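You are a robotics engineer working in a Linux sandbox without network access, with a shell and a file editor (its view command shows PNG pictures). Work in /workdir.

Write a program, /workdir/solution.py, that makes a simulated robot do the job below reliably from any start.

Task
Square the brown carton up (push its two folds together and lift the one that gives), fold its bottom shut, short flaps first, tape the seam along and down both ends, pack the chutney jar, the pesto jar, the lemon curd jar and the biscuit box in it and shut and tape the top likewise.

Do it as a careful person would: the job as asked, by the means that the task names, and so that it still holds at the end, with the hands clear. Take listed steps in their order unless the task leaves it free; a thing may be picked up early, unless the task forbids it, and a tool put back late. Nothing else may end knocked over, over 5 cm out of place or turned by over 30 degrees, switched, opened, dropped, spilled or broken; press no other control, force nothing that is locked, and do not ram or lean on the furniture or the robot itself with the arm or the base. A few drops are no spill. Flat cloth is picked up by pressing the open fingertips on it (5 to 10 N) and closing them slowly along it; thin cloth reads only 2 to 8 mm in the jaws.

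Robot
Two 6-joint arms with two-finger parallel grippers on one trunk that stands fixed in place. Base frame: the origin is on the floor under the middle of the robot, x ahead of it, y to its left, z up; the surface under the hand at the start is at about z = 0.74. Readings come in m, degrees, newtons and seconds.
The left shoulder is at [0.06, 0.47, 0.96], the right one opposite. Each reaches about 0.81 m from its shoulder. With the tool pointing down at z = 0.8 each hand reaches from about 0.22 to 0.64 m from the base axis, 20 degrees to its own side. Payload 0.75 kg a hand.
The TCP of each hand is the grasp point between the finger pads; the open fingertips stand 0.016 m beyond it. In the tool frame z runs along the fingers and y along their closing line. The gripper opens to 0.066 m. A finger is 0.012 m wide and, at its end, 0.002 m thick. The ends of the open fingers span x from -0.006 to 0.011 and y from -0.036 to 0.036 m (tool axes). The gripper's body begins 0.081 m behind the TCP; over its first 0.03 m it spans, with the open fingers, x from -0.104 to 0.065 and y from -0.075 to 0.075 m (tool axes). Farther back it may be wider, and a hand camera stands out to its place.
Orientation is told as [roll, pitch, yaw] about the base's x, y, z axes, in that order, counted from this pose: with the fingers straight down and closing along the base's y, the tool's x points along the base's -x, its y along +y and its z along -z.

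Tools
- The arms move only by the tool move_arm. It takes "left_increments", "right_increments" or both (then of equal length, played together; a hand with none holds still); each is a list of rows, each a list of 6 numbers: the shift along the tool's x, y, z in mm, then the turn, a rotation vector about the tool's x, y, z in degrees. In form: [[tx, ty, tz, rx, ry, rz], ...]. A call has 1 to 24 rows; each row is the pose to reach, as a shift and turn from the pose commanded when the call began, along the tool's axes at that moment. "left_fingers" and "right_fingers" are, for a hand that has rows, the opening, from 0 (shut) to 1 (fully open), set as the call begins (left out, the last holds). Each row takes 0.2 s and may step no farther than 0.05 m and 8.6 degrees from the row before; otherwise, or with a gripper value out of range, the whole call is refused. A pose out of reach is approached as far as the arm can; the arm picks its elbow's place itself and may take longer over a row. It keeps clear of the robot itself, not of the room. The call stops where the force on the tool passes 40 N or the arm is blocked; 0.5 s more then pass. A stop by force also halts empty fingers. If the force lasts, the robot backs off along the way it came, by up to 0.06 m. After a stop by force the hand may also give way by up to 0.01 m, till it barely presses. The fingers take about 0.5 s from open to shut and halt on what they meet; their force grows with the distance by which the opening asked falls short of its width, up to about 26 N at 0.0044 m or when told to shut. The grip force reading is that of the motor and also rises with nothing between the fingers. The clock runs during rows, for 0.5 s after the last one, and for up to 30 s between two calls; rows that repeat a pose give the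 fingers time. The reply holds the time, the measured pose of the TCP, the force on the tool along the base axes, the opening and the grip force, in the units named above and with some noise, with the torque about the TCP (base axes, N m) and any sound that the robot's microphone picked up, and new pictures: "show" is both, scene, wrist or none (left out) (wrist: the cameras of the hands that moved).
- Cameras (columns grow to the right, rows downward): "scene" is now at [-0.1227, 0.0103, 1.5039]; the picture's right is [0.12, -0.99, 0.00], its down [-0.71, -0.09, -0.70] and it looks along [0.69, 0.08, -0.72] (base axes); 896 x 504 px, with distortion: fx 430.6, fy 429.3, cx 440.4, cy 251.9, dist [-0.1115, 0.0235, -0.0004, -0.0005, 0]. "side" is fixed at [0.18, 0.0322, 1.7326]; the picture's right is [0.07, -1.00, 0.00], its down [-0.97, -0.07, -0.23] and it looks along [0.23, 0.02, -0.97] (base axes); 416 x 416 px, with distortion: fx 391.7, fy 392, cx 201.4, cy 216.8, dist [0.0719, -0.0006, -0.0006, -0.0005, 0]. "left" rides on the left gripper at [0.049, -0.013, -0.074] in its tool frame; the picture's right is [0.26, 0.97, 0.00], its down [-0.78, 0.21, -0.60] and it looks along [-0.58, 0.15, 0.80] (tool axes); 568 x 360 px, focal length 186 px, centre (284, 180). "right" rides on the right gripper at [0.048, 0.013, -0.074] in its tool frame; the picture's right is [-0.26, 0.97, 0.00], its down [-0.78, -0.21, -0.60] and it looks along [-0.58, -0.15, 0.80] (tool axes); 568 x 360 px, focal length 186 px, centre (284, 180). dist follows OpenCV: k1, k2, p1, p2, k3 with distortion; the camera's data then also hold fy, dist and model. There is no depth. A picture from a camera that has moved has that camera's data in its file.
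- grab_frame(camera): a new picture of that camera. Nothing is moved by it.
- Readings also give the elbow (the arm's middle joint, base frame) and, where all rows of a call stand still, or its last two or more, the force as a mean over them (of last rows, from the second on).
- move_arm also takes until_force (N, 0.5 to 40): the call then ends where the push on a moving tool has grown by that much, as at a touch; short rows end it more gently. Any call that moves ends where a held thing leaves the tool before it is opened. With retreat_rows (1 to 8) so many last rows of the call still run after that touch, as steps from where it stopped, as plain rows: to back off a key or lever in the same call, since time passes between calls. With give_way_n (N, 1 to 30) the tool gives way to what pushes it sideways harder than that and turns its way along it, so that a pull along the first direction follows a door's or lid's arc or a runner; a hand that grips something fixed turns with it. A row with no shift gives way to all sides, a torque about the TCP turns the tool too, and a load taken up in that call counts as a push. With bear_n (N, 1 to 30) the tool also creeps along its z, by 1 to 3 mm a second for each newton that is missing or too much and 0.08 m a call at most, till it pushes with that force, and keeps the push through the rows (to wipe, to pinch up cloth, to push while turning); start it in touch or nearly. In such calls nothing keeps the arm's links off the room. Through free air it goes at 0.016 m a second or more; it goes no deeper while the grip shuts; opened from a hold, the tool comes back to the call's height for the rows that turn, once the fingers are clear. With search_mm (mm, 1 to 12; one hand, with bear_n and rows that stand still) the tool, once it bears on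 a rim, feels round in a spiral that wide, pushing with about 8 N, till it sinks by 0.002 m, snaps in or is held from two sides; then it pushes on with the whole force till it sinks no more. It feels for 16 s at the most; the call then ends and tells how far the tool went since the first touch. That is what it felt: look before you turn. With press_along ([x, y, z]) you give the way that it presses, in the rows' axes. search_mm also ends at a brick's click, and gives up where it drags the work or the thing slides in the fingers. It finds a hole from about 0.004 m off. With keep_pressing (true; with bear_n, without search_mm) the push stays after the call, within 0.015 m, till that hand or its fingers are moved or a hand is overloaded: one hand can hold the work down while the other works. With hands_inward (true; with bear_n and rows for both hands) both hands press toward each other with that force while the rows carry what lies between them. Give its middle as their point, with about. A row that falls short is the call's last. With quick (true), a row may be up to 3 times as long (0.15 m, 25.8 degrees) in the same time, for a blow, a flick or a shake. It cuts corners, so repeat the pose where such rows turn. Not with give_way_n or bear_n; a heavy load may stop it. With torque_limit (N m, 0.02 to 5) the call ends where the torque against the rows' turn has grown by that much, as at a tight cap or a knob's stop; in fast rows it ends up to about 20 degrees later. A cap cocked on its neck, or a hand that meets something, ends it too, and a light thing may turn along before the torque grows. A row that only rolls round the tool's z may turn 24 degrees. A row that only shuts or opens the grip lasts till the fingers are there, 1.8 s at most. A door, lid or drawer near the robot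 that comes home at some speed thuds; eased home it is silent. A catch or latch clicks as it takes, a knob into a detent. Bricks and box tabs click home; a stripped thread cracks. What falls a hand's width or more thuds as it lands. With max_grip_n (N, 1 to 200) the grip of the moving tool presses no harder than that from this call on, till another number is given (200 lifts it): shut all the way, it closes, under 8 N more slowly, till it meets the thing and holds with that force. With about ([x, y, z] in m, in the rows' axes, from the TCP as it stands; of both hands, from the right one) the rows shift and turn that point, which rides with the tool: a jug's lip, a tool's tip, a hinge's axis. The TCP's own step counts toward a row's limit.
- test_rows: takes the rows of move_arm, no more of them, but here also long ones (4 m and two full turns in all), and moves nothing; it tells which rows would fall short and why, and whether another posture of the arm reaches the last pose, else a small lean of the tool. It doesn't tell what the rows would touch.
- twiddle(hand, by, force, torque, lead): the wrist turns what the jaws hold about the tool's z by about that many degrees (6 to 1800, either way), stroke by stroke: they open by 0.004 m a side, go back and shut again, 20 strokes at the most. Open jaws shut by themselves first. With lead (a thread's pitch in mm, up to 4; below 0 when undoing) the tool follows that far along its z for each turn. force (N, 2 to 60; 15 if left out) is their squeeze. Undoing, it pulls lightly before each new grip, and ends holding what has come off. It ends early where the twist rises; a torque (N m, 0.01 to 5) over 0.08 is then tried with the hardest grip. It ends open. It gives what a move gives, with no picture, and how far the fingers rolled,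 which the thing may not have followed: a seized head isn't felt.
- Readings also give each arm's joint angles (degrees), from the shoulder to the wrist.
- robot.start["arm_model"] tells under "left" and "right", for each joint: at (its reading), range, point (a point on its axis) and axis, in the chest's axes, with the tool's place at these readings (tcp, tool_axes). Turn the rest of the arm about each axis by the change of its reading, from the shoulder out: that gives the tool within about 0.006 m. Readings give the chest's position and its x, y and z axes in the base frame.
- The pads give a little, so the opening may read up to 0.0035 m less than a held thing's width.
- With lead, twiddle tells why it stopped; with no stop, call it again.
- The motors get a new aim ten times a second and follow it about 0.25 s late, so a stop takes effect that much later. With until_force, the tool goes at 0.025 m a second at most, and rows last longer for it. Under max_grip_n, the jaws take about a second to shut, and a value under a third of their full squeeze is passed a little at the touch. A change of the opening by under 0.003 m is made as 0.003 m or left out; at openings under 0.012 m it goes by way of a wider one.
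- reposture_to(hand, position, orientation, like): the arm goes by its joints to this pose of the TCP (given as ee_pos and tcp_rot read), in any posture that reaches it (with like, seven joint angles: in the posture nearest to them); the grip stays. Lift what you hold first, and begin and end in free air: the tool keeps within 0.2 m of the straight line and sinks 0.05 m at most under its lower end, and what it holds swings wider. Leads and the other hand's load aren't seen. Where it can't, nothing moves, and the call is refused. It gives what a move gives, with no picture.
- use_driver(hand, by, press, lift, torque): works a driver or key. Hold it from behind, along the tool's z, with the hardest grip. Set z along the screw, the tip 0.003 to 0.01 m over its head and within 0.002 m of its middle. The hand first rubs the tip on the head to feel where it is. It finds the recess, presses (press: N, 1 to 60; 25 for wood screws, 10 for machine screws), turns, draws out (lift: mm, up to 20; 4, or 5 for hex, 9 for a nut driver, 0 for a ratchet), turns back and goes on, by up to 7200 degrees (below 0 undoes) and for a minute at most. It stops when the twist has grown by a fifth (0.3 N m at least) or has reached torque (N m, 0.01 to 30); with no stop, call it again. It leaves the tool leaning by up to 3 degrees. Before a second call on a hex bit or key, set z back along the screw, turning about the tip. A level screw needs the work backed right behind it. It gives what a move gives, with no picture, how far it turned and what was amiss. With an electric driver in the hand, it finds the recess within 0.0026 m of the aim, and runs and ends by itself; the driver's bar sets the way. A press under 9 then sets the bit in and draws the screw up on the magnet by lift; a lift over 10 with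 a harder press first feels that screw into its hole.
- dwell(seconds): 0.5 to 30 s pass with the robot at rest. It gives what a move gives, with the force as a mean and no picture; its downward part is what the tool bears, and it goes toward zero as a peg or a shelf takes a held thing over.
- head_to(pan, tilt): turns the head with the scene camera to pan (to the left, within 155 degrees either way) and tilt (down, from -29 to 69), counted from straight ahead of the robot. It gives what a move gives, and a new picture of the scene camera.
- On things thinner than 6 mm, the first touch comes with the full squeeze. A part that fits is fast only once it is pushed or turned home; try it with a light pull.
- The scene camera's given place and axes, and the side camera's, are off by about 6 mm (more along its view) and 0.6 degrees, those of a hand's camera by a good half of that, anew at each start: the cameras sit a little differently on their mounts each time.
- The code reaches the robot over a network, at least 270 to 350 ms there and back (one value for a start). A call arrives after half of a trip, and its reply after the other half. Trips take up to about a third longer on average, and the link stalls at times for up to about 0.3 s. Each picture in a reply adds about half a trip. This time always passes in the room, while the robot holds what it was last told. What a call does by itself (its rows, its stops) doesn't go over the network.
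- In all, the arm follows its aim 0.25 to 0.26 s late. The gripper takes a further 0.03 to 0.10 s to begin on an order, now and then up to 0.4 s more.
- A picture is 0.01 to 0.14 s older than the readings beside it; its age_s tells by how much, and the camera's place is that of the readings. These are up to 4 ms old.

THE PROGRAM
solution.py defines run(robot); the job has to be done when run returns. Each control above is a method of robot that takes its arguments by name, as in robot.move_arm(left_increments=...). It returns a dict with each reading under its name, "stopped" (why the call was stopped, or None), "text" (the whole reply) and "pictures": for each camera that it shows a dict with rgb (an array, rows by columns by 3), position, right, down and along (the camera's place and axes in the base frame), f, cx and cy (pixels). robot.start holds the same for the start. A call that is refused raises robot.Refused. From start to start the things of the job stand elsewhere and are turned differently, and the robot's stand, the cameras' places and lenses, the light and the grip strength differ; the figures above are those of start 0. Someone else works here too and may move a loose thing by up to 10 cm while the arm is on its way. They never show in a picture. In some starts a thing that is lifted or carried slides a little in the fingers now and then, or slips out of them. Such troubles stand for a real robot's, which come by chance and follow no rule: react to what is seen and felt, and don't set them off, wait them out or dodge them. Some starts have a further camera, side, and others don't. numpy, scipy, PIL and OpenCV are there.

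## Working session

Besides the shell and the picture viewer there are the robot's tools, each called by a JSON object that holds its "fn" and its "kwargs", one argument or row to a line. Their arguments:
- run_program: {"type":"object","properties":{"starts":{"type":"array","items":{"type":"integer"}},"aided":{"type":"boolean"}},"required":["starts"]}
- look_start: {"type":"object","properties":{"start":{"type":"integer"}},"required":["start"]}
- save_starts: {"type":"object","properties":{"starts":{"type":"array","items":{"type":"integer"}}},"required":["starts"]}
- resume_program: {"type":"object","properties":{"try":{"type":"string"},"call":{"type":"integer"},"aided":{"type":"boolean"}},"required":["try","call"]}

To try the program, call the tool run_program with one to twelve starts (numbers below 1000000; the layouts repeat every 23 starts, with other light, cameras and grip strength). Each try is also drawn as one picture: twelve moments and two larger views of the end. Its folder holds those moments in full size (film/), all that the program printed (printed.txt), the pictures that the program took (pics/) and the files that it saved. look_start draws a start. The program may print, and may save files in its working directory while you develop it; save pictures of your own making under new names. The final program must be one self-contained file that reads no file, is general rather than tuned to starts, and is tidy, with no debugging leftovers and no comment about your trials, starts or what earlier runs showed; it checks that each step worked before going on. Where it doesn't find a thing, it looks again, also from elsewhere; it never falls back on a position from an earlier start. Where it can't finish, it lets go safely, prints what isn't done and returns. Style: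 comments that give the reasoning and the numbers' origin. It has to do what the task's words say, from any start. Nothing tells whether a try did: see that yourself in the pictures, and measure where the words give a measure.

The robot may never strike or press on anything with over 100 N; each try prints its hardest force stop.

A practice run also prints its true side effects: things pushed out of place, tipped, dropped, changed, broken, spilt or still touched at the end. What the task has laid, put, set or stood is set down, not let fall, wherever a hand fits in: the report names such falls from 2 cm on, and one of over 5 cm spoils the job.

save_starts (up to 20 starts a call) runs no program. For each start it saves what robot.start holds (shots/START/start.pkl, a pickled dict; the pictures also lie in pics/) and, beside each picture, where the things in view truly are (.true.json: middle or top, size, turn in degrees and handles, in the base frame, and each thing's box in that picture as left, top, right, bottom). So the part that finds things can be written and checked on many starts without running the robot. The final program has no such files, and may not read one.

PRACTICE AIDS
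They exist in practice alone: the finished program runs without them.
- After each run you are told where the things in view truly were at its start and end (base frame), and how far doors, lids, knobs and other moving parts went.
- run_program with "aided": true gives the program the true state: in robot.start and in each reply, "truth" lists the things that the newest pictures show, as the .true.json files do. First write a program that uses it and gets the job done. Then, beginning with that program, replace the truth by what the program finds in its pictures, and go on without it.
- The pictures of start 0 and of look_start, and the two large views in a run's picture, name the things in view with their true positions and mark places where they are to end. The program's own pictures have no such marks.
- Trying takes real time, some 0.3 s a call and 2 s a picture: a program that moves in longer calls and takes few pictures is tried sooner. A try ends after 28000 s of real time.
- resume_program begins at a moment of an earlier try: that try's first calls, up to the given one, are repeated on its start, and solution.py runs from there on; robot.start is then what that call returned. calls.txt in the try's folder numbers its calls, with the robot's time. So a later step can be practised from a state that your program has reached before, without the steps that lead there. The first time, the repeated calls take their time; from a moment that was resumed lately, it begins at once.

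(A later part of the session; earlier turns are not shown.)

```bash
cd /workdir; cat src/b_vision2.py src/c_room.py
```

```text
# ----------------------------------------------------------------------------
# The other things.  Each is sought in a plan: the picture as it would fall on the level of the thing's top.
# ----------------------------------------------------------------------------
TRAY_FLOOR = TABLE + 0.004
JAR = vec(0.052, 0.069)  # width between the jaws, height
BISCUITS = vec(0.045, 0.06)


class Plan:
    """A square of `half` metres around `centre` at 1 mm a pixel; rows run along x, columns along y."""

    def __init__(self, view, centre, half):
        self.half = round(half * 1000)
        self.centre = centre
        cells = np.indices((2 * self.half + 1,) * 2).reshape(2, -1).T
        pixels = view.project(self.point(cells)).reshape(2 * self.half + 1, -1, 2)
        self.log = np.log(np.nan_to_num(view.sample(view.rgb, pixels)) + 6)
        self.red, self.green, self.blue = np.moveaxis(self.log, 2, 0)

    def point(self, cells):
        return self.centre + (np.asarray(cells) - self.half) / 1000 @ np.eye(3)[:2]

    def blobs(self, mask, least):
        """Middle, long direction, length and width of each patch of at least `least` square millimetres."""
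        labels, count = ndimage.label(cv2.morphologyEx(mask.astype(np.uint8), cv2.MORPH_OPEN, np.ones((3, 3))))
        for label in 1 + np.flatnonzero(np.bincount(labels.ravel(), minlength=count + 1)[1:] >= least):
            points = self.point(np.argwhere(labels == label))
            way = np.linalg.eigh(np.cov(points.T))[1][:, 2]
            across = np.cross(Z, way)
            ends = np.percentile(points @ np.column_stack([way, across]), (0.5, 99.5), axis=0)
            yield way * ends[:, 0].mean() + across * ends[:, 1].mean() + Z * self.centre[2], way, *(ends[1] - ends[0])


def best_cell(score):
    return np.array(np.unravel_index(score.argmax(), score.shape))


def find_jars(view, around, half):
    """The middles of the lids: smooth golden discs of 24 mm radius with an edge all round."""
    plan = Plan(view, flat(around) + Z * (TRAY_FLOOR + JAR[1]), half)
    smooth = cv2.GaussianBlur(plan.log, (0, 0), 1)
    slope = np.sqrt(sum(np.gradient(smooth, axis=axis) ** 2 for axis in (0, 1)).sum(2))
    edge = slope / (slope + 0.06)
    tint, orange = plan.red - plan.blue, plan.red - plan.green
    gold = (tint > 0.2) & (orange > -0.12) & (orange < 0.33 * tint)
    radius = np.hypot(*np.indices((61, 61)) - 30)

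    def mean(values, where):
        return cv2.filter2D(values.astype(np.float32), -1, where / where.sum(), borderType=cv2.BORDER_CONSTANT)

    score = (mean(edge, abs(radius - 24) < 1) - mean(edge, radius < 19)) * mean(gold, radius < 20) ** 2
    found = []
    while score.max() > 0.33:
        cell = best_cell(score)
        found.append(plan.point(cell))
        cv2.circle(score, cell[::-1].tolist(), 45, 0, -1)
    return found


def find_biscuits(view, around, half):
    """Middle and long direction of the biscuit box's top: pale, with a dark frame of 39 by 72 mm."""
    plan = Plan(view, flat(around) + Z * (TRAY_FLOOR + BISCUITS[1]), half)
    tint = plan.red - plan.blue
    layers = np.dstack([tint, (tint < 0.25) & (plan.blue > np.log(100))]).astype(np.float32)

    def match(yaw):
        turning = cv2.getRotationMatrix2D((plan.half,) * 2, -yaw, 1)
        brown, white = np.moveaxis(cv2.warpAffine(layers, turning, layers.shape[:2]), 2, 0)
        steps = []
        for axis, size, frame in ((0, (30, 3), 36), (1, (3, 62), 19)):
            line = cv2.blur(brown, size)
            steps += [np.roll(line, sign * frame, axis) - np.roll(line, sign * (frame - 6), axis) for sign in (1, -1)]
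        score = np.prod(np.clip(steps, 0, 0.3), 0) ** 0.25 * cv2.blur(white, (29, 61)) ** 2
        cell = best_cell(score)
        return score.max(), yaw, (cv2.invertAffineTransform(turning) @ (*cell[::-1], 1))[::-1]

    rough = max(map(match, range(-90, 90, 6)), key=lambda entry: entry[0])[1]
    score, yaw, cell = max(map(match, range(rough - 4, rough + 5)), key=lambda entry: entry[0])
    return [(plan.point(cell), heading(yaw))] if score > 0.17 else []


def find_tray(view):
    """Points round the rim of the green tray."""
    plan = Plan(view, vec(0.5, 0.15, TABLE + 0.01), 0.36)
    green = (plan.green - plan.red > 0.15) & (plan.green - plan.blue > 0.05)
    green = ndimage.binary_opening(green, iterations=2)
    labels = ndimage.label(ndimage.maximum_filter(green, 61))[0] * green  # what stands on it cuts it in pieces
    cells = np.argwhere(labels == 1 + np.bincount(labels.ravel(), minlength=2)[1:].argmax())
    return rim(plan.point(cv2.boxPoints(cv2.minAreaRect(cells.astype(np.float32))))) if len(cells) > 3000 else None


def rim(corners):
    return np.vstack([np.linspace(a, b, 20) for a, b in zip(corners, np.roll(corners, 1, 0))])


def find_gun(view, around, half):
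    """The front end of the tape gun's red handle (21 by 131 mm) and the way from there to its nose.

    The roll's red hub tells which end is the front.  From afar the handle's flank shows too, so it is
    sought at half its height; from close above, at its top.
    """
    plan = Plan(view, flat(around) + Z * (TABLE + (0.04 if view.arm else 0.029)), half)
    blobs = list(plan.blobs((plan.red - plan.green > 0.33) & (plan.green - plan.blue < 0.5 * (plan.red - plan.green)), 600))
    for (middle, way, length, width), (hub, *_) in itertools.permutations(blobs, 2):
        if 0.11 < length < 0.175 and width < 0.07 and 0.08 < abs((hub - middle) @ way) < 0.17:
            way = way * np.sign((hub - middle) @ way)
            return middle + way * (length / 2 if view.arm else 0.066), way
    return None


def find_table_edge(view):
    """How far ahead the table begins: coming toward the robot, the first darkening right across it."""
    plan = Plan(view, vec(0.25, -0.1, TABLE), 0.3)
    pale = np.where(plan.red - plan.blue < 0.25, plan.blue, np.nan)
    drop = np.nanmedian(pale[238:388] - plan.blue[230:380], axis=1)
    return plan.point((234 + np.flatnonzero(drop > 0.2).max(initial=0), 0))[0]


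# ----------------------------------------------------------------------------
# What must not be touched, and the state of the job.
# ----------------------------------------------------------------------------
PARKED = vec(40, -9, 96, 0, 93, 5)  # either arm's joints with the hand high on its own side
ASIDE = vec(0, -9, 96, 0, 93, 0)  # the same, out of the scene camera's way


def block(x, y, z):
    return np.array(list(itertools.product(*(np.linspace(a, b, int((b - a) / 0.025) + 2) for a, b in (x, y, z)))))


# The gripper in the tool's frame: rail, depth camera, hand camera, wrist, and the open fingers' backs.
GRIPPER = np.vstack([block((-0.023, 0.023), (-0.075, 0.075), (-0.111, -0.081)),
                     block((-0.104, -0.04), (-0.022, 0.022), (-0.13, -0.085)),
                     block((0.037, 0.065), (-0.026, 0.026), (-0.088, -0.06)),
                     block((-0.035, 0.035), (-0.035, 0.035), (-0.24, -0.111))])
FINGERS = np.array([(x * width, y * back, z) for z, width, back in ((0.014, 0.006, 0.036), (-0.01, 0.011, 0.047),
                                                                    (-0.03, 0.015, 0.056), (-0.055, 0.02, 0.065))
                    for x in (-1, 1) for y in (-1, 1)])


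def posts(points, radius, top):
    """Obstacles are upright cylinders: x, y, radius and height of the top."""
    return np.array([(*point[:2], radius, top) for point in points]).reshape(-1, 4)


def gun_posts(front, nose):
    """The lying tape gun, from its handle's front end: handle, roll, and the arm that bears the roller."""
    left = np.cross(Z, nose)
    return np.vstack([posts(np.linspace(front, front - nose * 0.125, 7), 0.015, TABLE + 0.045),
                      posts([front + nose * 0.058 + left * 0.03], 0.053, TABLE + 0.06),
                      posts(np.linspace(front, front + nose * 0.155 - left * 0.03, 7), 0.02, TABLE + 0.06)])


def midline(points, half, count):
    middle = points.mean(0)
    way = np.linalg.svd(points - middle)[2][0]
    return np.linspace(middle - way * half, middle + way * half, count)


def distance(points, obstacles):
    """From the nearest of the points to the nearest obstacle."""
    beside = np.linalg.norm(points[:, None, :2] - obstacles[:, :2], axis=2) - obstacles[:, 2]
    return np.maximum(beside, points[:, 2:] - obstacles[:, 3]).min(initial=1)


def leeway(arm, pose, obstacles, carton=None):
    """How far (m) the hand at this pose is from trouble; below 0 it is in it.

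    A degree to a joint's limit or to a nearly straight wrist counts as 3 mm.  The robot's own platform ends
    at x = 0.2 and z = 0.82, and the robot refuses to bring a wrist within 0.12 m of its shoulder's axis.
    """
    found = arm.postures(pose)
    if not found or np.linalg.norm(pose[0] - pose[1][:, 2] * HAND - arm.shoulder) > REACH:
        return -1.0
    wrist = pose[0] - pose[1][:, 2] * HAND - arm.shoulder
    points = pose[0] + np.vstack([GRIPPER, FINGERS]) @ pose[1].T
    margins = [room(found[0]) * 0.003, (found[0][4] - 15) * 0.003, np.hypot(*wrist[:2]) - 0.12,
               np.maximum(points[:, 0] - 0.2, points[:, 2] - 0.82).min(), distance(points, obstacles)]
    if carton:
        middles, axes, halves = carton.boards()
        margins.append((abs(np.einsum("bij,nbj->nbi", axes, points[:, None] - middles)) - halves).max(2).min())
    return min(margins)


# How far the carton's freedoms are in doubt when it is looked for, in each of its states.
FLAT = changes(0.02, 0.003, 0.3, 5)
LYING = changes(0.02, 0.001, 0.5, 6, corner=12, upper=2, lower=2)
HANGING = changes(0.012, 0.005, 3, 3, corner=12, upper=3, lower=2)
STANDING = changes(0.015, 0.001, 0.5, 6, corner=8, upper=12, lower=2)
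HELD = changes(0.008, 0.001, 0.5, 4, corner=3, upper=10, lower=1)
TAPED = changes(0.015, 0.001, 0.5, 6, corner=1, upper=2, lower=2)


class Job:
    """The robot, and what it has seen."""

    def __init__(self, robot):
        self.body = Body(robot)
        self.eyes = Eyes(self.body)
        self.carton = self.edge = self.tray = self.gun = None
        self.packed = []

    def views(self, arm, spot):
        """Pictures to seek a thing in: the scene camera's, then a hand's from above round `spot`."""
        yield self.eyes.look()
        for swing in (0, -25, 25):
            out = turn(Z, swing) @ unit(flat(spot - arm.shoulder))
            self.body.travel({arm: tips_at(flat(spot) - out * 0.14 + Z * 0.97, leaning(out, 5))}, fingers={arm: 1})
            yield self.eyes.look(arm.name)

    def seek(self, name, finder, arm, spot):
        for view in self.views(arm, spot):
            found = finder(view)
            if found is not None:
                return found
        raise Failed(f"the {name} is nowhere to be seen")

    def survey(self):
        """Look over the table with the arms aside."""
        self.body.travel(dict.fromkeys(self.body.arms, ASIDE))
        self.edge = find_table_edge(self.eyes.look())
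        self.tray = self.seek("tray", find_tray, self.body.left, vec(0.5, 0.2, 0))
        self.seek_gun()

    def seek_gun(self):
        right = self.body.right
        ahead = flat(right.shoulder) + X * 0.42
        self.gun = self.seek("tape gun", lambda view: find_gun(view, ahead, 0.35), right, ahead)

    def obstacles(self):
        """The tray, the row of things down its middle, and the tape gun."""
        return np.vstack([posts(self.tray, 0.002, TABLE + 0.013), gun_posts(*self.gun),
                          posts(midline(self.tray, 0.14, 12), 0.03, TRAY_FLOOR + JAR[1])])

    def locate(self, doubt, *hands, guess=None):
        """Find the carton near where it should be; failing that, farther off, and then with all cameras."""
        guess = guess or self.carton
        views = [self.eyes.look(camera) for camera in ("scene", *(arm.name for arm in hands))]
        carton, shares = self.eyes.fit(guess, doubt, views)
        for more in ((), [arm for arm in self.body.arms if arm.offsets.any() and arm not in hands]):
            if shares[0] < 0.75:
                views += [self.eyes.look(arm.name) for arm in more]
                other, others = self.eyes.fit(views[0].search(guess, 110, 50), doubt, views, (20, 14, 10, 7, 5, 4, 3))
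                if others[0] > shares[0]:
                    carton, shares = other, others
        if shares[0] < 0.5:
            raise Failed("the carton does not look as it should")
        self.carton = carton
        return carton

    def free_place(self, overhang, x, y, gap):
        """The place for the standing carton nearest to (x, y) that keeps `gap` from the tray and has its
        middle `overhang` behind the table's edge.  Where it must be farther ahead, it is farther left too, or
        the left hand would not reach it.
        """
        ahead = max(x, self.edge + overhang)
        corners = np.array([ALONG * i * 0.104 + np.cross(Z, ALONG) * j * 0.079 for i, j in ((1, 1), (1, -1), (-1, -1), (-1, 1))])
        place = vec(ahead, y + ahead - x, TABLE)
        while distance(rim(place + corners), self.obstacles()) < gap and place[1] > -0.14:
            place -= Y * 0.005
        return place


ALONG = heading(160)  # the seam's direction at which both hands reach all four flaps, and the gun the seam

# Postures that look at the flat carton and between them move every joint widely: of some hundred such
# postures, the seven that leave the least doubt in the fingertips' place (0.8 mm).
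VIEWPOINTS = {
    "left": ((43, 35, 85, 78, 55, -55), (43, 48, 42, 31, 88, -96), (81, 37, 70, -63, 69, -135), (79, 29, 96, -74, 55, -92),
             (77, 41, 60, -40, 76, 23), (76, 45, 44, -21, 86, 88), (32, 53, 51, 73, 81, 111)),
    "right": ((6, 34, 70, 53, 98, 117), (72, 47, 47, -28, 105, 54), (79, 19, 110, -68, 81, 14), (84, 34, 86, -56, 89, -108),
              (79, 37, 75, -54, 102, -144), (21, 36, 55, 28, 92, -160), (18, 22, 100, 55, 65, -20))}


def calibrate(job):
    """Use the flat carton as a target to find the joints' offsets and how the three cameras are mounted.

    As read, the fingertips are up to 15 mm and 6 degrees off; afterwards they agree with the pictures to 1 or 2 mm.
    """
    body, eyes = job.body, job.eyes
    for _ in range(3):
        job.locate(FLAT)
        views = [eyes.look()]
        for arm in body.arms:
            for q in VIEWPOINTS[arm.name]:
                body.travel({arm: vec(*q)}, fingers={arm: 1}, rest=2)
                views.append(eyes.look(arm.name))
            body.travel({arm: PARKED})
        views.append(eyes.look())
        before = dict(eyes.errors)
        carton, shares = eyes.fit(lying(job.carton.wall(LEFT)[0], job.carton.along), changes(0.02, 0.0005, 0.1, 3), views,
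                                  (36, 30, 20, 12, 8, 5, 4, 3, 3), learn=True)
        if min(shares[0], shares[-1]) > 0.7 and np.median(shares) > 0.7:
            job.carton = carton
            for arm in body.arms:
                arm.offsets = eyes.errors[arm.name][6:]
                body.reposture(arm, ASIDE)
            return
        eyes.errors = before  # the carton was moved meanwhile
    raise Failed("the cameras do not agree about the carton")
```

```bash
cd /workdir; cat src/d_square.py
```

```text
# ----------------------------------------------------------------------------
# Squaring the carton.  It comes flat with its bottom flaps toward the robot.  `origin` is on the table under
# the middle of its lower long wall, and `across` runs from its left fold to its right one.
# ----------------------------------------------------------------------------
def flat_frame(carton):
    return flat(carton.wall(LEFT)[0]) + Z * TABLE, unit(flat(carton.along))


def footprint(origin, across, spare=0.0):
    up = np.cross(Z, across) * (HEIGHT / 2 + FLAP)
    start, end = origin - across * LENGTH / 2, origin + across * (LENGTH / 2 + WIDTH + spare)
    return rim(np.array([start - up, start + up, end + up, end - up]))


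def corner_at(point, toward, tilt):
    """The shut, leaning hand with the upper corner of its 12 mm wide fingertips at `point`."""
    axes = leaning(toward, tilt)
    return tips_at(point + axes[:, 0] * 0.006, axes)


def beside_folds(body, origin, across, gap, height):
    """The push only buckles the carton where it acts on the creases themselves, 3.5 and 9 mm above the table.

    A fingertip that stands on the table meets them with its upper corner when it leans by 15 and by 42 degrees.
    """
    return {body.left: corner_at(origin - across * (LENGTH / 2 + gap) + Z * (height + 0.003), across, 15),
            body.right: corner_at(origin + across * (LENGTH / 2 + WIDTH + gap) + Z * (height + 0.008), -across, 42)}


def in_fold(crease, across, angle):
    """The right hand with its fingertip's corner in the notch of the fold, which turns half as fast as the
    wall that rises from `crease`; and the way from there to the other fold.
    """
    wall = turn(np.cross(across, Z), angle) @ across * WIDTH
    return corner_at(crease + wall, -across, np.interp(angle, (20, 50, 90), (42, 25, 3))), -unit(across * LENGTH + wall)


def opening(stop, crease, across):
    """Left pose, right pose, way to push and the tube, stage by stage; the left fingertips begin at `stop`.

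    The creases spring back by 50 degrees, so the tube is opened to 80 to stay open at 30.  The rising left
    wall would meet the left hand's camera: that hand leans away, a little sideways to keep its wrist bent.
    Meanwhile the tube is handed to the right, so that it does not lean over the tray, and turned to where
    the right wrist stays bent when it takes the flap.
    """
    for angle, aside, ahead, lean, share in ((46, 0.01, 0, 15, 0), (50, 0.04, 0, 22, 0.5), (62, 0.06, 0, 33, 1), (82, 0.07, 0, 42, 1),
                                             (62, 0.06, 0.01, 33, 1), (48, 0.05, 0.02, 22, 1), (32, 0.04, 0.025, 15, 1)):
        swing = turn(Z, (-72 - bearing(across)) * share)
        way, tips = swing @ across, stop + across * aside + np.cross(Z, across) * ahead
        axes = tool_axes(way * np.tan(np.radians(lean)) + np.cross(way, Z) * (lean - 15) / 90 - Z, -way)
        there = tips + swing @ (crease - stop)
        yield tips_at(tips, axes), *in_fold(there, way, angle), lying(there - way * LENGTH / 2, way, 28)


def roof_grasp(carton, back, lift, dip):
    """The right hand at the lying tube's upper bottom flap, its fingers `dip` degrees below level.

    Dipped like the forearm, by about 50 degrees, they swerve to the right to keep the wrist bent.
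    """
    across = unit(flat(carton.along))
    up = np.cross(Z, across)
    point = carton.crease(RIGHT)[0] + across * 0.02 - up * (0.05 + back) + Z * lift
    return point, turn(Z, np.interp(dip, (30, 50), (0, -22))) @ tool_axes(turn(across, -dip) @ up, across)


# There is no room behind the flap for a straight way in: the lower finger swings under its edge.
ROOF_WAY = (0.035, 0.03, 50), (0.018, 0.005, 40), (0, 0, 28)


def squaring_place(job):
    """Where, between tray and tape gun, the hands have the most room for squaring the carton."""
    body, obstacles = job.body, job.obstacles()

    def margins(origin, across):
        outline = footprint(origin, across)
        yield min(distance(outline, obstacles), 0.64 - outline[:, 0].max(), origin[0] - across[0] * 0.12 - job.edge)
        for arm, pose in beside_folds(body, origin, across, 0.018, 0).items():
            yield leeway(arm, pose, obstacles)
        stages = list(opening(origin - across * LENGTH / 2, origin + across * LENGTH / 2, across))
        for stage in ROOF_WAY[-2:]:
            yield leeway(body.right, roof_grasp(stages[-1][3], *stage), obstacles)
        for pose, *_ in stages[3::3]:
            yield leeway(body.left, pose, obstacles) + 0.005

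    best = -1, None
    for x, y, yaw in itertools.product(np.arange(0.35, 0.47, 0.015), np.arange(-0.2, 0.04, 0.015), range(-105, -44, 5)):
        place, cost, merit = (vec(x, y, TABLE), heading(yaw)), 0.05 * np.hypot(x - 0.39, y + 0.1) + 0.0001 * abs(yaw + 70), 1
        for margin in margins(*place):
            merit = min(merit, min(margin, 0.03) - cost)
            if merit < best[0]:
                break
        else:
            best = merit, place
    return best[1]


def pads(spots, origin, across, height=0.0):
    """The open hands on {arm: (across, up)} of the flat carton.  Fingertips only grip within 15 degrees of upright."""
    poses = {}
    for arm, (right, up) in spots.items():
        spot = origin + across * right + np.cross(Z, across) * up + Z * height
        poses[arm] = tips_at(spot, leaning(unit(flat(spot - arm.shoulder)), 12 if arm.name == "left" else 4))
    return poses


def plan_drag(job, start, goal):
    """Where the hands press on the flat carton, and the way they slide it by, between the tray and the tape gun."""
    body, obstacles = job.body, job.obstacles()
    farthest = max(0.64, footprint(*start)[:, 0].max()) + 0.01
    choices = [{body.left: (-0.055, up), body.right: (0.19, 0)} for up in (0, -0.04, -0.08, 0.04, 0.08)]

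    def clearance(frame):
        outline = footprint(*frame)
        return min(distance(outline, obstacles), farthest - outline[:, 0].max(), 0.02)

    def reach(spots, frame):
        return min(leeway(arm, pose, obstacles) for arm, pose in pads(spots, *frame, 0.02).items())

    def route(bulge, late):
        """Poses about the carton's middle, with a bulge in the way and the turn made early or late."""
        ends = [origin + across * WIDTH / 2 for origin, across in (start, goal)]
        for share in np.linspace(0, 1, 9):
            across = heading(bearing(start[1]) + wrap(bearing(goal[1]) - bearing(start[1])) * share ** late)
            yield ends[0] + (ends[1] - ends[0]) * share + bulge * np.sin(share * np.pi) - across * WIDTH / 2, across

    ways = [list(route(vec(x, y, 0), late)) for x in (0, -0.03) for y in (0, 0.03, -0.03) for late in (1, 0.4, 2.5)]
    for way, spots in itertools.product(sorted(ways, key=lambda way: -sum(map(clearance, way))), choices):
        if all(reach(spots, frame) > 0.005 for frame in way):
            return spots, way
    # One hand cannot turn the carton; it only brings it to where the other one reaches.
    frames = [(start[0] + vec(x, y, 0), start[1]) for x in np.arange(0.02, -0.15, -0.02) for y in np.arange(-0.02, 0.2, 0.02)]
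    end = max(frames, key=lambda frame: min(clearance(frame), frame[0][0] - job.edge - 0.04,
                                            max(reach(spots, frame) for spots in choices[::2]))
              - 0.02 * np.linalg.norm(frame[0] - goal[0]))
    return {body.right: (WIDTH / 2, 0)}, [start, end]


def drag_flat(job, goal, tolerance):
    """Slide the flat carton under the fingertips till no point of it is farther from its goal than `tolerance`."""
    body = job.body
    for _ in range(8):
        start = flat_frame(job.locate(FLAT))
        if np.linalg.norm(footprint(*start) - footprint(*goal), axis=1).max() < tolerance:
            return
        hands, way = plan_drag(job, start, goal)
        body.travel(pads(hands, *start, 0.11), fingers=dict.fromkeys(hands, 1))
        body.place(pads(hands, *start, 0.035))
        if np.linalg.norm(flat_frame(job.locate(FLAT))[0] - start[0]) < 0.015:  # still where it was
            body.move(pads(hands, *start, 0.026))
            body.feel(dict.fromkeys(hands, -Z), 0.04, lag=0.0025, step=0.003)
            heights = {arm: arm.goal[0][2] - pose[0][2] for arm, pose in pads(hands, *start).items()}
            body.move({arm: [pads(hands, *frame, heights[arm])[arm] for frame in way[1:]] for arm in hands}, step=0.012, swing=3)
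            for _ in range(2):  # the soft arms trail by a centimetre and more
                body.move({arm: arm.shifted(flat(pose[0] - arm.pose[0])) for arm, pose in pads(hands, *way[-1]).items()}, step=0.012)
            body.move({arm: (arm.pose[0] + Z * 0.01, arm.goal[1]) for arm in hands})
            job.carton = lying(*way[-1])
        body.move({arm: arm.shifted(Z * 0.1) for arm in hands})
        body.travel(dict.fromkeys(hands, PARKED))
        tolerance += 0.002
    raise Failed("the flat carton does not follow the hands")


def pop_open(job, raised):
    """Push the two folds together and lift the right one till the tube pops open, then open it wide.

    `raised` sets the right fingertip higher on its fold.  A tube that has once popped stays ajar.
    """
    body = job.body
    left, right = body.arms
    origin, across = flat_frame(job.carton)
    ajar = job.carton.corner if job.carton.corner > 7 else None

    def hands(height):
        poses = beside_folds(body, origin, across, 0.014, height)
        if ajar:
            poses[right] = in_fold(origin + across * (LENGTH / 2 + 0.014) + Z * (height - 0.004), across, ajar)[0]
        return poses

    body.travel(hands(0.12), fingers={left: 0, right: 0})
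    body.place(hands(0.03))
    if np.linalg.norm(flat_frame(job.locate(LYING))[0] - origin) > 0.006:
        return
    body.place(hands(0.01))
    body.feel({left: -Z} if ajar else {left: -Z, right: -Z}, 0.03, lag=0.003, step=0.003)
    body.move({left: (flat(left.goal[0]) + Z * (left.pose[0][2] - 0.004), left.goal[1]),
               right: (flat(right.goal[0]) + Z * (right.pose[0][2] + raised), right.goal[1])})
    if not body.feel({right: -across}, 0.07, lag=0.006 if ajar else 0.014, step=0.007):
        return
    right.goal = right.pose[0], right.goal[1]
    crease = right.tips - right.goal[1][:, 0] * 0.006 - turn(np.cross(across, Z), ajar or 2) @ across * WIDTH
    # It buckles at 15 to 20 N.  At 44 degrees the fold of a carton that is still flat lies 23 mm outside the arc.
    for angle, force in ((2, 6), (6, 12), (10, 18), (14, 21), (21, 12), (32, 7), (44, 6))[5 if ajar else 0:]:
        pose, way = in_fold(crease, across, angle)
        body.move({right: pose}, push={right: way * force}, step=0.01, rest=1)
        if abs(right.lag @ across) > 0.012:
            body.move({right: in_fold(crease + across * 0.012, across, ajar or 2)[0]}, push={right: 0 * Z}, step=0.01)
            return
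    job.carton = job.carton.changed(changes(corner=12))
    # Pushed along the table, the left fingertips would dig in.
    body.move({left: (left.pose[0] + Z * 0.005, left.goal[1])})
    for stop, pose, way, job.carton in opening(left.goal[0] + left.goal[1][:, 2] * TIP, crease, across):
        body.move({left: stop, right: pose}, push={right: way * 6}, step=0.012, swing=4)
    body.move({}, push={right: 0 * Z})


def open_tube(job):
    """From the flat carton to a tube that lies open by about 30 degrees."""
    body = job.body
    left, right = body.arms
    place = squaring_place(job)
    for raised in (0, 0.001, -0.002, 0.002, 0, -0.003):
        if job.locate(LYING).corner < 7:
            job.carton = lying(*flat_frame(job.carton))
            drag_flat(job, place, 0.014)
        with contextlib.suppress(Stopped):
            pop_open(job, raised)
        across = flat_frame(job.carton)[1]
        body.move({right: [right.shifted(across * 0.015), right.shifted(across * 0.015 + Z * 0.1)],
                   left: [left.shifted(Z * 0.03 - across * 0.015), left.shifted(Z * 0.15 - across * 0.03)]},
                  push={right: 0 * Z})
        body.travel({left: PARKED})
        if job.locate(LYING).corner > 23:
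            return
        body.travel({right: PARKED})
    raise Failed("the carton does not pop open")


def holds_card(arm):
    """A 3.5 mm board reads 2 to 4 mm in the jaws."""
    return 0.0013 < arm.gap < 0.007


def pinch(crease, outward, angle, back):
    """The hand that holds a flap by its free edge, `angle` degrees inward from upright."""
    flap = turn(np.cross(outward, Z), angle) @ Z
    return crease + flap * 0.05, tool_axes(-flap, back)


def long_flaps(body, place, yaw, corner, spreads=(0, 0)):
    """Both hands' poses on the long flaps of a tube that hangs 2 cm above `place`.

    They hold toward opposite corners, so that bringing them together squares the tube.
    """
    centre, along = place + Z * (FLAP + HEIGHT + 0.02), heading(yaw)
    side, half = np.cross(Z, along), heading(yaw + corner) * WIDTH / 2
    return {body.left: pinch(centre - half - along * 0.04, -side, -spreads[0], along),
            body.right: pinch(centre + half + along * 0.02, side, -spreads[1], along)}


def lift_tube(job, place):
    """Take the lying tube by its upper bottom flap and let it hang bottom up."""
    body, right = job.body, job.body.right
    for _ in range(3):
        body.move({right: roof_grasp(job.carton, 0.03, 0.11, 75)}, fingers={right: 0.65})
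        tube = job.locate(LYING)
        way = [roof_grasp(tube, *stage) for stage in ROOF_WAY]
        body.place({right: way[0]}, step=0.02, swing=4)
        body.place({right: way[1:]}, step=0.012, swing=4)
        body.grip({right: 0})
        if holds_card(right):
            break
        body.grip({right: 0.65})
        body.move({right: way[1::-1]}, step=0.012, swing=4)
    else:
        raise Failed("the right hand does not get hold of the tube's flap")
    # Turning about the level long edge keeps the tube's weight from shearing it.
    hung = long_flaps(body, place + vec(-0.035, -0.05, 0), -112, tube.corner)[right]
    body.place({right: [roof_grasp(tube, -0.01, 0.07, 32), roof_grasp(tube, -0.02, 0.135, 50),
                        roof_grasp(tube, -0.02, 0.18, 90), hung]}, step=0.015, swing=4)
    job.locate(HANGING, guess=tube.carried(roof_grasp(tube, 0, 0, 0), right.pose))


def bend_square(job, place):
    """The left hand takes the other long flap, both bend the hanging tube square, and the right sets it down."""
    body = job.body
    left, right = body.arms
    for _ in range(3):
        along = unit(flat(job.carton.along))
        point, axes = pinch(job.carton.crease(LEFT)[0] - along * 0.04, np.cross(along, Z), 0, along)
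        # Wider open, the inner finger would land on the short flap next to this one.
        body.travel({left: (point + Z * 0.06 + Y * 0.02, axes)}, fingers={left: 0.42})
        body.place({left: (point + Z * 0.045, axes)})
        body.move({left: (point, axes)}, step=0.015)
        body.grip({left: 0})
        if holds_card(left) and left.lag[2] > -0.008:
            break
        body.grip({left: 0.42})
        body.move({left: left.shifted(Z * 0.07)})
        job.locate(HANGING, left)
    else:
        raise Failed("the left hand does not get hold of the tube's flap")
    # The creases spring back by about 47 degrees: bent to their limit of 135 they leave the tube square.
    # A crease is stiff till it has once been bent by 20 degrees.  The left flap is loosened here, for a
    # push to fold it later; the right one stays stiff, for the short flaps to square the tube against.
    for x, y, yaw, corner, spreads in (
            (-0.025, -0.03, -135, 60, (5, 5)), (-0.015, 0, -155, 90, (20, 5)), (-0.015, 0.01, -170, 115, (40, 5)),
            (-0.015, 0.01, -175, 148, (52, 5)), (-0.015, 0.01, -175, 122, (30, 5)), (-0.025, 0.02, -172, 104, (-8, 6))):
        body.move(long_flaps(body, place + vec(x, y, 0), yaw, corner, spreads), step=0.01, swing=4)
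    body.grip({left: 0.7})
    body.move({left: left.shifted(Z * 0.05 + Y * 0.03)})
    body.travel({left: PARKED})


def set_down(job, place):
    """The right hand, which holds the right long flap, stands the tube on `place`."""
    body, right = job.body, job.body.right
    over = long_flaps(body, place, bearing(ALONG), 90)[right]
    body.place({right: over}, step=0.01, swing=4)
    tube = job.locate(HANGING, guess=standing(place, ALONG).changed(changes(height=0.02)))
    body.move({right: right.shifted(flat(place - tube.centre) - Z * 0.008)}, step=0.01)
    body.feel({right: -Z}, 0.025, lag=0.002, step=0.003)
    body.grip({right: 0.7})
    body.move({right: right.shifted(Z * 0.06)})
    job.locate(STANDING, guess=standing(place, ALONG).but(corner=tube.corner))


def sight_flat(job, view):
    """Seek the flat carton all over the table."""
    carton, shares = job.eyes.fit(view.search(lying(vec(0.46, -0.08, 0), -Y), 120, 60), FLAT, [view])
    job.carton = carton if shares[0] > 0.6 else None
    return job.carton


def get_ready(job):
    """Find the things, bring the flat carton between the hands and calibrate on it."""
    body = job.body
    for arm in body.arms:
        body.reposture(arm, ASIDE)
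    body.call("head_to", pan=-5, tilt=52)  # the head then stays, so that its camera's calibration holds
    job.survey()
    job.seek("carton", lambda view: sight_flat(job, view), body.right, vec(0.45, -0.15, 0))
    drag_flat(job, squaring_place(job), 0.04)
    calibrate(job)
    job.survey()


def square_up(job):
    """Make a square tube of the opened carton and stand it bottom up."""
    place = job.free_place(0.08, 0.355, -0.07, 0.03)
    bending = vec(0.345, min(place[1], -0.07), TABLE)
    lift_tube(job, bending)
    bend_square(job, bending)
    set_down(job, place)
```

```bash
cd /workdir; cat src/e_flaps.py src/f_tape.py
```

```text
# ----------------------------------------------------------------------------
# Folding the upper flaps.  They spring back to half their angle, and the empty carton slides at 0.5 N, so a
# hand always holds what is folded and takes up the other one's push.
# ----------------------------------------------------------------------------
def squared(carton):
    """The standing carton, exactly level and square."""
    along = unit(flat(carton.along))
    return carton.but(axes=np.column_stack([along, np.cross(Z, along), Z]), corner=90.0)


def on_flap(carton, side, angle, radius, clear=0.0):
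    """The point `clear` off the outer face of a flap that is bent by `angle`, `radius` from its crease."""
    crease, outward = carton.crease(side)
    return crease + turn(np.cross(outward, Z), angle) @ (Z * radius + outward * clear)


def against(carton, side, angle):
    """The direction that folds this flap further."""
    return on_flap(carton, side, angle, 0, -1) - carton.crease(side)[0]


def nip(carton, side, angle, back, tilt, offset):
    """The hand that pinches a flap, leaning by `tilt` in its plane toward `back`, where its camera is."""
    flap = on_flap(carton, side, angle, 1) - carton.crease(side)[0]
    s, c = np.sin(np.radians(tilt)), np.cos(np.radians(tilt))
    return tips_at(on_flap(carton, side, angle, 0.034) + back * offset, tool_axes(-flap * c - back * s, back * c - flap * s))


def backed(pose, by):
    return pose[0] - pose[1][:, 2] * by, pose[1]


def take_flaps(job, holds):
    """Pinch flaps with {arm: function that gives its pose on a carton}.  Returns the carton as last seen."""
    body = job.body
    for _ in range(3):
        for arm, hold in holds.items():
            body.travel({arm: backed(hold(job.carton), 0.07)}, fingers={arm: 0.8})
        carton = job.locate(STANDING)
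        body.place({arm: backed(hold(carton), 0.05) for arm, hold in holds.items()})
        body.move({arm: hold(carton) for arm, hold in holds.items()}, step=0.015)
        body.grip(dict.fromkeys(holds, 0))
        if all(map(holds_card, holds)):
            return carton
        leave_flaps(body, *holds)
    raise Failed("the hands do not get hold of the flaps")


def leave_flaps(body, *arms):
    body.grip(dict.fromkeys(arms, 0.7))
    body.move({arm: backed(arm.goal, 0.06) for arm in arms})


def loosen_short_flaps(job):
    """Bend each stiff short flap in a pinch: a push would shear the open tube."""
    body, right = job.body, job.body.right
    for side in (FAR, NEAR):
        def hold(carton, angle=None):
            back = np.cross(Z, carton.wall(NEAR)[1])
            return nip(carton, side, carton.upper[side] if angle is None else angle, back, 15, -0.015)

        if job.carton.upper[side] < 10:
            carton = take_flaps(job, {right: hold})
            body.move({right: [hold(carton, angle) for angle in (10, 20, 31, 42, 33, 25)]}, step=0.01, swing=4)
            leave_flaps(body, right)
            job.carton.upper[side] = 18
    job.locate(STANDING)


def slide(body, arm, point):
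    """Bring pressed fingertips over `point`: friction holds them back by several millimetres."""
    for _ in range(5):
        miss = flat(point - arm.tips)
        if np.linalg.norm(miss) < 0.0015:
            break
        body.move({arm: arm.shifted(miss * 0.9)}, step=0.008)
    body.move({arm: arm.shifted(-flat(arm.lag) * 0.7)})


def fold_short_flaps(job):
    """Push both short flaps in together, which squares the tube, and leave the right hand holding both.

    Their edges end up 52 mm apart, and its open fingers span 66.
    """
    body = job.body
    left, right = body.arms
    carton = squared(job.locate(STANDING))
    a, s = carton.along, carton.side

    def hands(angle):
        """The left fingertips push the near flap, and the pad of a right finger the far one."""
        near = min(max(angle, angle * 1.2), 96)
        radii = np.interp(angle, (-42, -15, 30), (0.07, 0.06, 0.05)), np.interp(angle, (-42, -15), (0.066, 0.058))
        return {left: tips_at(on_flap(carton, NEAR, near, radii[0], 0.005), leaning(-a, np.interp(near, (-25, 30), (65, 40)))),
                right: tips_at(on_flap(carton, FAR, angle, radii[1]) + a * 0.0345 + s * 0.015 + Z * 0.002, tool_axes(-Z, s))}

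    first = min(*carton.upper[:2], 20) - 14
    for arm in (right, left):
        point, axes = hands(first)[arm]
        body.travel({arm: (point + Z * 0.05, axes)}, fingers={arm: arm is right})
    body.place(hands(first), step=0.015)
    for angle in (-15, 5, 25, 45, 60, 75, 88):
        if angle > first + 5:
            body.move(hands(angle), push={left: against(carton, NEAR, angle) * 4, right: against(carton, FAR, angle) * 4},
                      step=0.01)
    for _ in range(5):  # near 80 degrees the flaps' corners catch on the long walls' rims
        high = [arm for arm in body.arms if arm.tips[2] > carton.mouth[2] + 0.006]
        if high:
            body.move({arm: arm.shifted(-Z * 0.0045) for arm in high})
    carton = squared(job.locate(HELD, guess=carton.but(upper=(90, 90, *carton.upper[2:]))))
    slide(body, right, carton.mouth + carton.side * 0.018)
    body.move({left: [left.shifted(Z * 0.03 + a * 0.02), left.shifted(Z * 0.11 + a * 0.08)]}, push={left: 0 * Z})
    body.move({right: right.shifted(-Z * 0.003)}, push={right: -Z * 5})
    body.move({left: left.shifted(Y * 0.12 + Z * 0.04)})
    body.travel({left: PARKED})


def fold_left_flap(job):
    """Half shut, the left flap keeps the short ones down, and the right hand can leave from under it."""
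    body = job.body
    left, right = body.arms
    carton = squared(job.locate(HELD))
    a, s = carton.along, carton.side

    def hand(angle):
        lean = np.clip(130 - angle, 50, 78)  # low, to pass under the right hand
        return tips_at(on_flap(carton, LEFT, angle, np.interp(angle, (-48, -20), (0.07, 0.063)), 0.004),
                       tool_axes(leaning(s, lean)[:, 2], a))

    first = min(carton.upper[LEFT], -8) - 22
    point, axes = hand(first)
    body.travel({left: (point + Z * 0.05 - s * 0.03, axes)}, fingers={left: 0})
    body.place({left: hand(first)})
    for angle in (-20, -5, 5, 15, 25, 35, 44, 52):
        body.move({left: hand(angle)}, push={left: against(carton, LEFT, angle) * 3}, step=0.01)
    carton.upper[LEFT] = 48
    if job.locate(HELD, guess=carton).upper[LEFT] < 30:
        raise Failed("the left flap jams")
    body.move({right: right.shifted(Z * 0.1 + s * 0.02)}, push={right: 0 * Z})
    for angle in (62, 75, 90, 97):
        body.move({left: hand(angle)}, push={left: against(carton, LEFT, angle) * 4}, step=0.01)
    body.move({left: left.shifted(-Z * 0.002)}, push={left: -Z * 6})  # from 10 N on, shut fingertips pierce the card
    job.carton.upper[LEFT] = 90


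def fold_right_flap(job):
    body, right = job.body, job.body.right
    body.move({right: right.shifted(job.carton.side * 0.08 + Z * 0.02)}, fingers={right: 0})
    carton = squared(job.locate(HELD))
    a, s = carton.along, carton.side

    def hand(angle):
        axes = turn(s, -12) @ turn(a, -np.interp(angle, (-45, -15, 12), (55, 48, 30))) @ tool_axes(-Z, a)
        return tips_at(on_flap(carton, RIGHT, angle, np.interp(angle, (-45, -15), (0.07, 0.06)), 0.004) - a * 0.03, axes)

    first = min(carton.upper[RIGHT], 0) - 16
    point, axes = hand(first)
    body.travel({right: (point + Z * 0.05, axes)})
    body.place({right: hand(first)}, step=0.015)
    # A crease that has never been bent takes 7 N at about 16 degrees.
    for angle, force in ((-15, 3), (3, 4), (12, 7), (20, 7), (30, 5), (45, 4), (60, 4), (75, 4), (90, 4), (94, 6)):
        if angle > first + 5:
            body.move({right: hand(angle)}, push={right: against(carton, RIGHT, angle) * force}, step=0.01)
    job.carton.upper[RIGHT] = 90


def hold_seam(job):
    """The left hand lets its flap spring up and comes down on it again, open, astride the seam's near end."""
    body = job.body
    left, right = body.arms
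    carton = squared(job.locate(HELD))
    a, s = carton.along, carton.side

    def hand(angle, radius, roll=12):
        axes = turn(a, roll) @ leaning(-a, 35)  # rolled, so that the left finger comes down first
        return tips_at(on_flap(carton, LEFT, angle, radius, 0.005) + a * 0.062 + axes[:, 1] * np.sign(axes[:, 1] @ s) * 0.034, axes)

    body.move({left: [left.shifted(Z * 0.03 - s * 0.005), left.shifted(Z * 0.07 - s * 0.04)]}, push={left: 0 * Z}, step=0.012)
    body.move({left: left.shifted(Z * 0.03 + a * 0.04)}, fingers={left: 1})
    point, axes = hand(25, 0.055)
    body.travel({left: (point + Z * 0.03, axes)})
    body.place({left: hand(28, 0.055)}, step=0.015)
    body.move({left: [hand(50, 0.052), hand(70, 0.048), hand(88, 0.044)]}, push={left: -Z * 3}, step=0.01)
    body.move({left: hand(96, 0.042, 0)}, push={left: -Z * 9}, step=0.01)
    body.move({right: right.shifted(Z * 0.1 + s * 0.05)}, push={right: 0 * Z})
    body.move({right: right.shifted(Z * 0.05 + s * 0.05)}, fingers={right: 1})
    if job.locate(HELD).upper[2:].min() < 78:
        raise Failed("the flaps do not lie flat")


def fold_flaps(job):
    for step in (fold_short_flaps, fold_left_flap, fold_right_flap, hold_seam):
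        step(job)


# ----------------------------------------------------------------------------
# Taping.  Lifted by the front of its handle, the gun swings nose down between the pads till the handle's tail
# rests against the gripper.  That is the same seat every time.
# ----------------------------------------------------------------------------
GUN_AXES = turn(Y, -47) @ np.diag([1.0, -1.0, -1.0])  # its nose, its left and the roller's axle, in the tool's frame
ROLLER = GUN_AXES @ vec(0.202, -0.033, 0.004)
GUN_LOAD = 2.0, ROLLER + GUN_AXES @ vec(-0.11, 0.05, 0)


def gun_grasp(job, lift=0.0):
    """The right hand on the lying gun's handle, or on the way up from it, on which the roller stays put.

    The hand leans a little to keep the wrist bent, and turns off the handle's line where the wrist's range ends.
    """
    front, nose = job.gun
    point = flat(front) - nose * (0.03 - np.interp(lift, (0.03, 0.12), (0, 0.04))) + Z * (TABLE + 0.026 + lift)
    for skew in sorted(range(-14, 15), key=abs):
        way = turn(Z, skew) @ nose
        axes = tool_axes(leaning(way, 8)[:, 2], way)
        rolls = [job.body.right.postures((flat(point) + Z * z, axes))[0] for z in (TABLE + 0.026, TABLE + 0.25)]
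        if all(room(q - job.body.right.offsets) > 3.5 for q in rolls) and rolls[0][5] * rolls[1][5] > 0:
            return point, axes
    raise Failed("the right hand cannot reach the tape gun")


def take_gun(job):
    body, right = job.body, job.body.right
    for _ in range(3):
        body.travel({right: ASIDE}, fingers={right: 1})
        job.seek_gun()
        point, axes = gun_grasp(job)
        body.travel({right: (point + Z * 0.17, axes)})
        found = find_gun(job.eyes.look("right"), job.gun[0], 0.2)
        if found is None or np.linalg.norm(flat(found[0] - job.gun[0])) > 0.025:
            continue
        job.gun = found
        point, axes = gun_grasp(job)
        body.travel({right: (point + Z * 0.05, axes)})
        body.place({right: (point, axes)}, step=0.012)
        body.grip({right: 0}, max_grip_n=200)
        if 0.018 < right.gap < 0.027:
            right.load = GUN_LOAD
            body.move({right: [(gun_grasp(job, lift)[0], axes) for lift in (0.06, 0.12, 0.22)]}, step=0.012)
            right.nose = ROLLER
            return
        body.grip({right: 1})
        body.move({right: right.shifted(Z * 0.15)})
    raise Failed("the right hand does not get hold of the tape gun")


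def return_gun(job):
    body, right = job.body, job.body.right
    axes = gun_grasp(job)[1]
    body.travel({right: (gun_grasp(job, 0.22)[0], axes)})
    right.nose, right.load = Z * TIP, (0.0, Z)
    body.move({right: [(gun_grasp(job, lift)[0], axes) for lift in (0.12, 0.06, 0.002)]}, step=0.01)
    body.grip({right: 1})
    body.move({right: right.shifted(Z * 0.15)})
    body.travel({right: PARKED})


def roller_at(carton, along, height, slope, roll=0.0):
    """The hand's pose that has the roller's middle `along` the seam and `height` over the shut flaps.

    The handle stands `slope` degrees up from the way of travel; `roll` turns the gun about the seam.
    """
    a, s = carton.along, carton.side
    nose = -turn(s, -slope) @ a
    axes = turn(a, roll) @ np.column_stack([nose, np.cross(s, nose), s]) @ GUN_AXES.T
    return carton.centre + a * along + Z * (HEIGHT / 2 + BOARD / 2 + height) - axes @ ROLLER, axes


def lay_tape(job):
    """Roll the tape up the far wall, along the seam and down the near wall, and cut it there.

    The roller (12 mm radius) touches a wall 115 mm from the middle.  The gun lays tape only while its handle
    is within 110 degrees of the way of travel, and each piece is heard to rip off the roll.
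    """
    body = job.body
    left, right = body.arms
    carton = squared(job.locate(HELD))
    a, s = carton.along, carton.side

    def roll(*stages, push=None, **options):
        body.move({right: [roller_at(carton, *stage) for stage in stages]}, step=0.005, swing=3,
                  push=None if push is None else {right: push}, **options)

    point, axes = roller_at(carton, -0.19, 0.07, 105)
    body.travel({right: (point + s * 0.05, axes)})
    body.place({right: roller_at(carton, -0.145, -0.038, 105)})
    body.place({right: roller_at(carton, -0.128, -0.038, 105)})
    roll((-0.104, -0.038, 105), push=a * 5, rest=2)
    roll((-0.104, 0.022, 105))
    roll((-0.09, 0.022, 100), push=0 * Z)  # pressed down any sooner, the roller catches on the edge
    roll((-0.09, 0.008, 100), push=-Z * 4)
    roll((-0.005, 0.008, 100))

    # Half taped, the flaps stay shut: the left hand leaves the seam and holds the carton by its left edge.
    body.move({left: [left.shifted(Z * 0.03 + a * 0.01), left.shifted(Z * 0.05 + a * 0.05 - s * 0.08),
                      left.shifted(Z * 0.05 + a * 0.05 - s * 0.16)]}, push={left: 0 * Z}, step=0.015)
    point, axes = tips_at(on_flap(carton, LEFT, 90, 0.019, 0.002) - a * 0.04, leaning(s, 50))
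    body.travel({left: (point + Z * 0.04 - s * 0.05, axes)})
    body.place({left: (point + Z * 0.02, axes)})
    body.move({left: (point, axes)}, push={left: -Z * 8}, step=0.006)

    roll((0.03, 0.008, 85), (0.06, 0.008, 65), (0.095, 0.008, 47))
    roll((0.13, 0.010, 33), push=-Z)
    roll((0.135, -0.004, 16, 8), push=0 * Z)
    roll((0.111, -0.008, 16, 8), push=-a * 5)
    # On the low, upright carton the gripper meets the robot's platform at a depth of 38 mm.
    for depth in (0.014, 0.02, 0.026, 0.032):
        roll((0.111, -depth, 16, 8))
    roll((0.115, -0.034, 55))  # the blade meets the tape at about 48 degrees
    body.move({right: [roller_at(carton, 0.145, -0.025, 52), roller_at(carton, 0.145, 0.06, 60)]}, push={right: 0 * Z}, step=0.01)
    body.move({right: right.shifted(s * 0.15 + Z * 0.05)})
    body.move({left: [left.shifted(Z * 0.03), left.shifted(Z * 0.1 - s * 0.08)]}, push={left: 0 * Z}, step=0.012)
    body.travel({left: PARKED})


def tape_seam(job):
    for step in (take_gun, lay_tape, return_gun):
        step(job)
```

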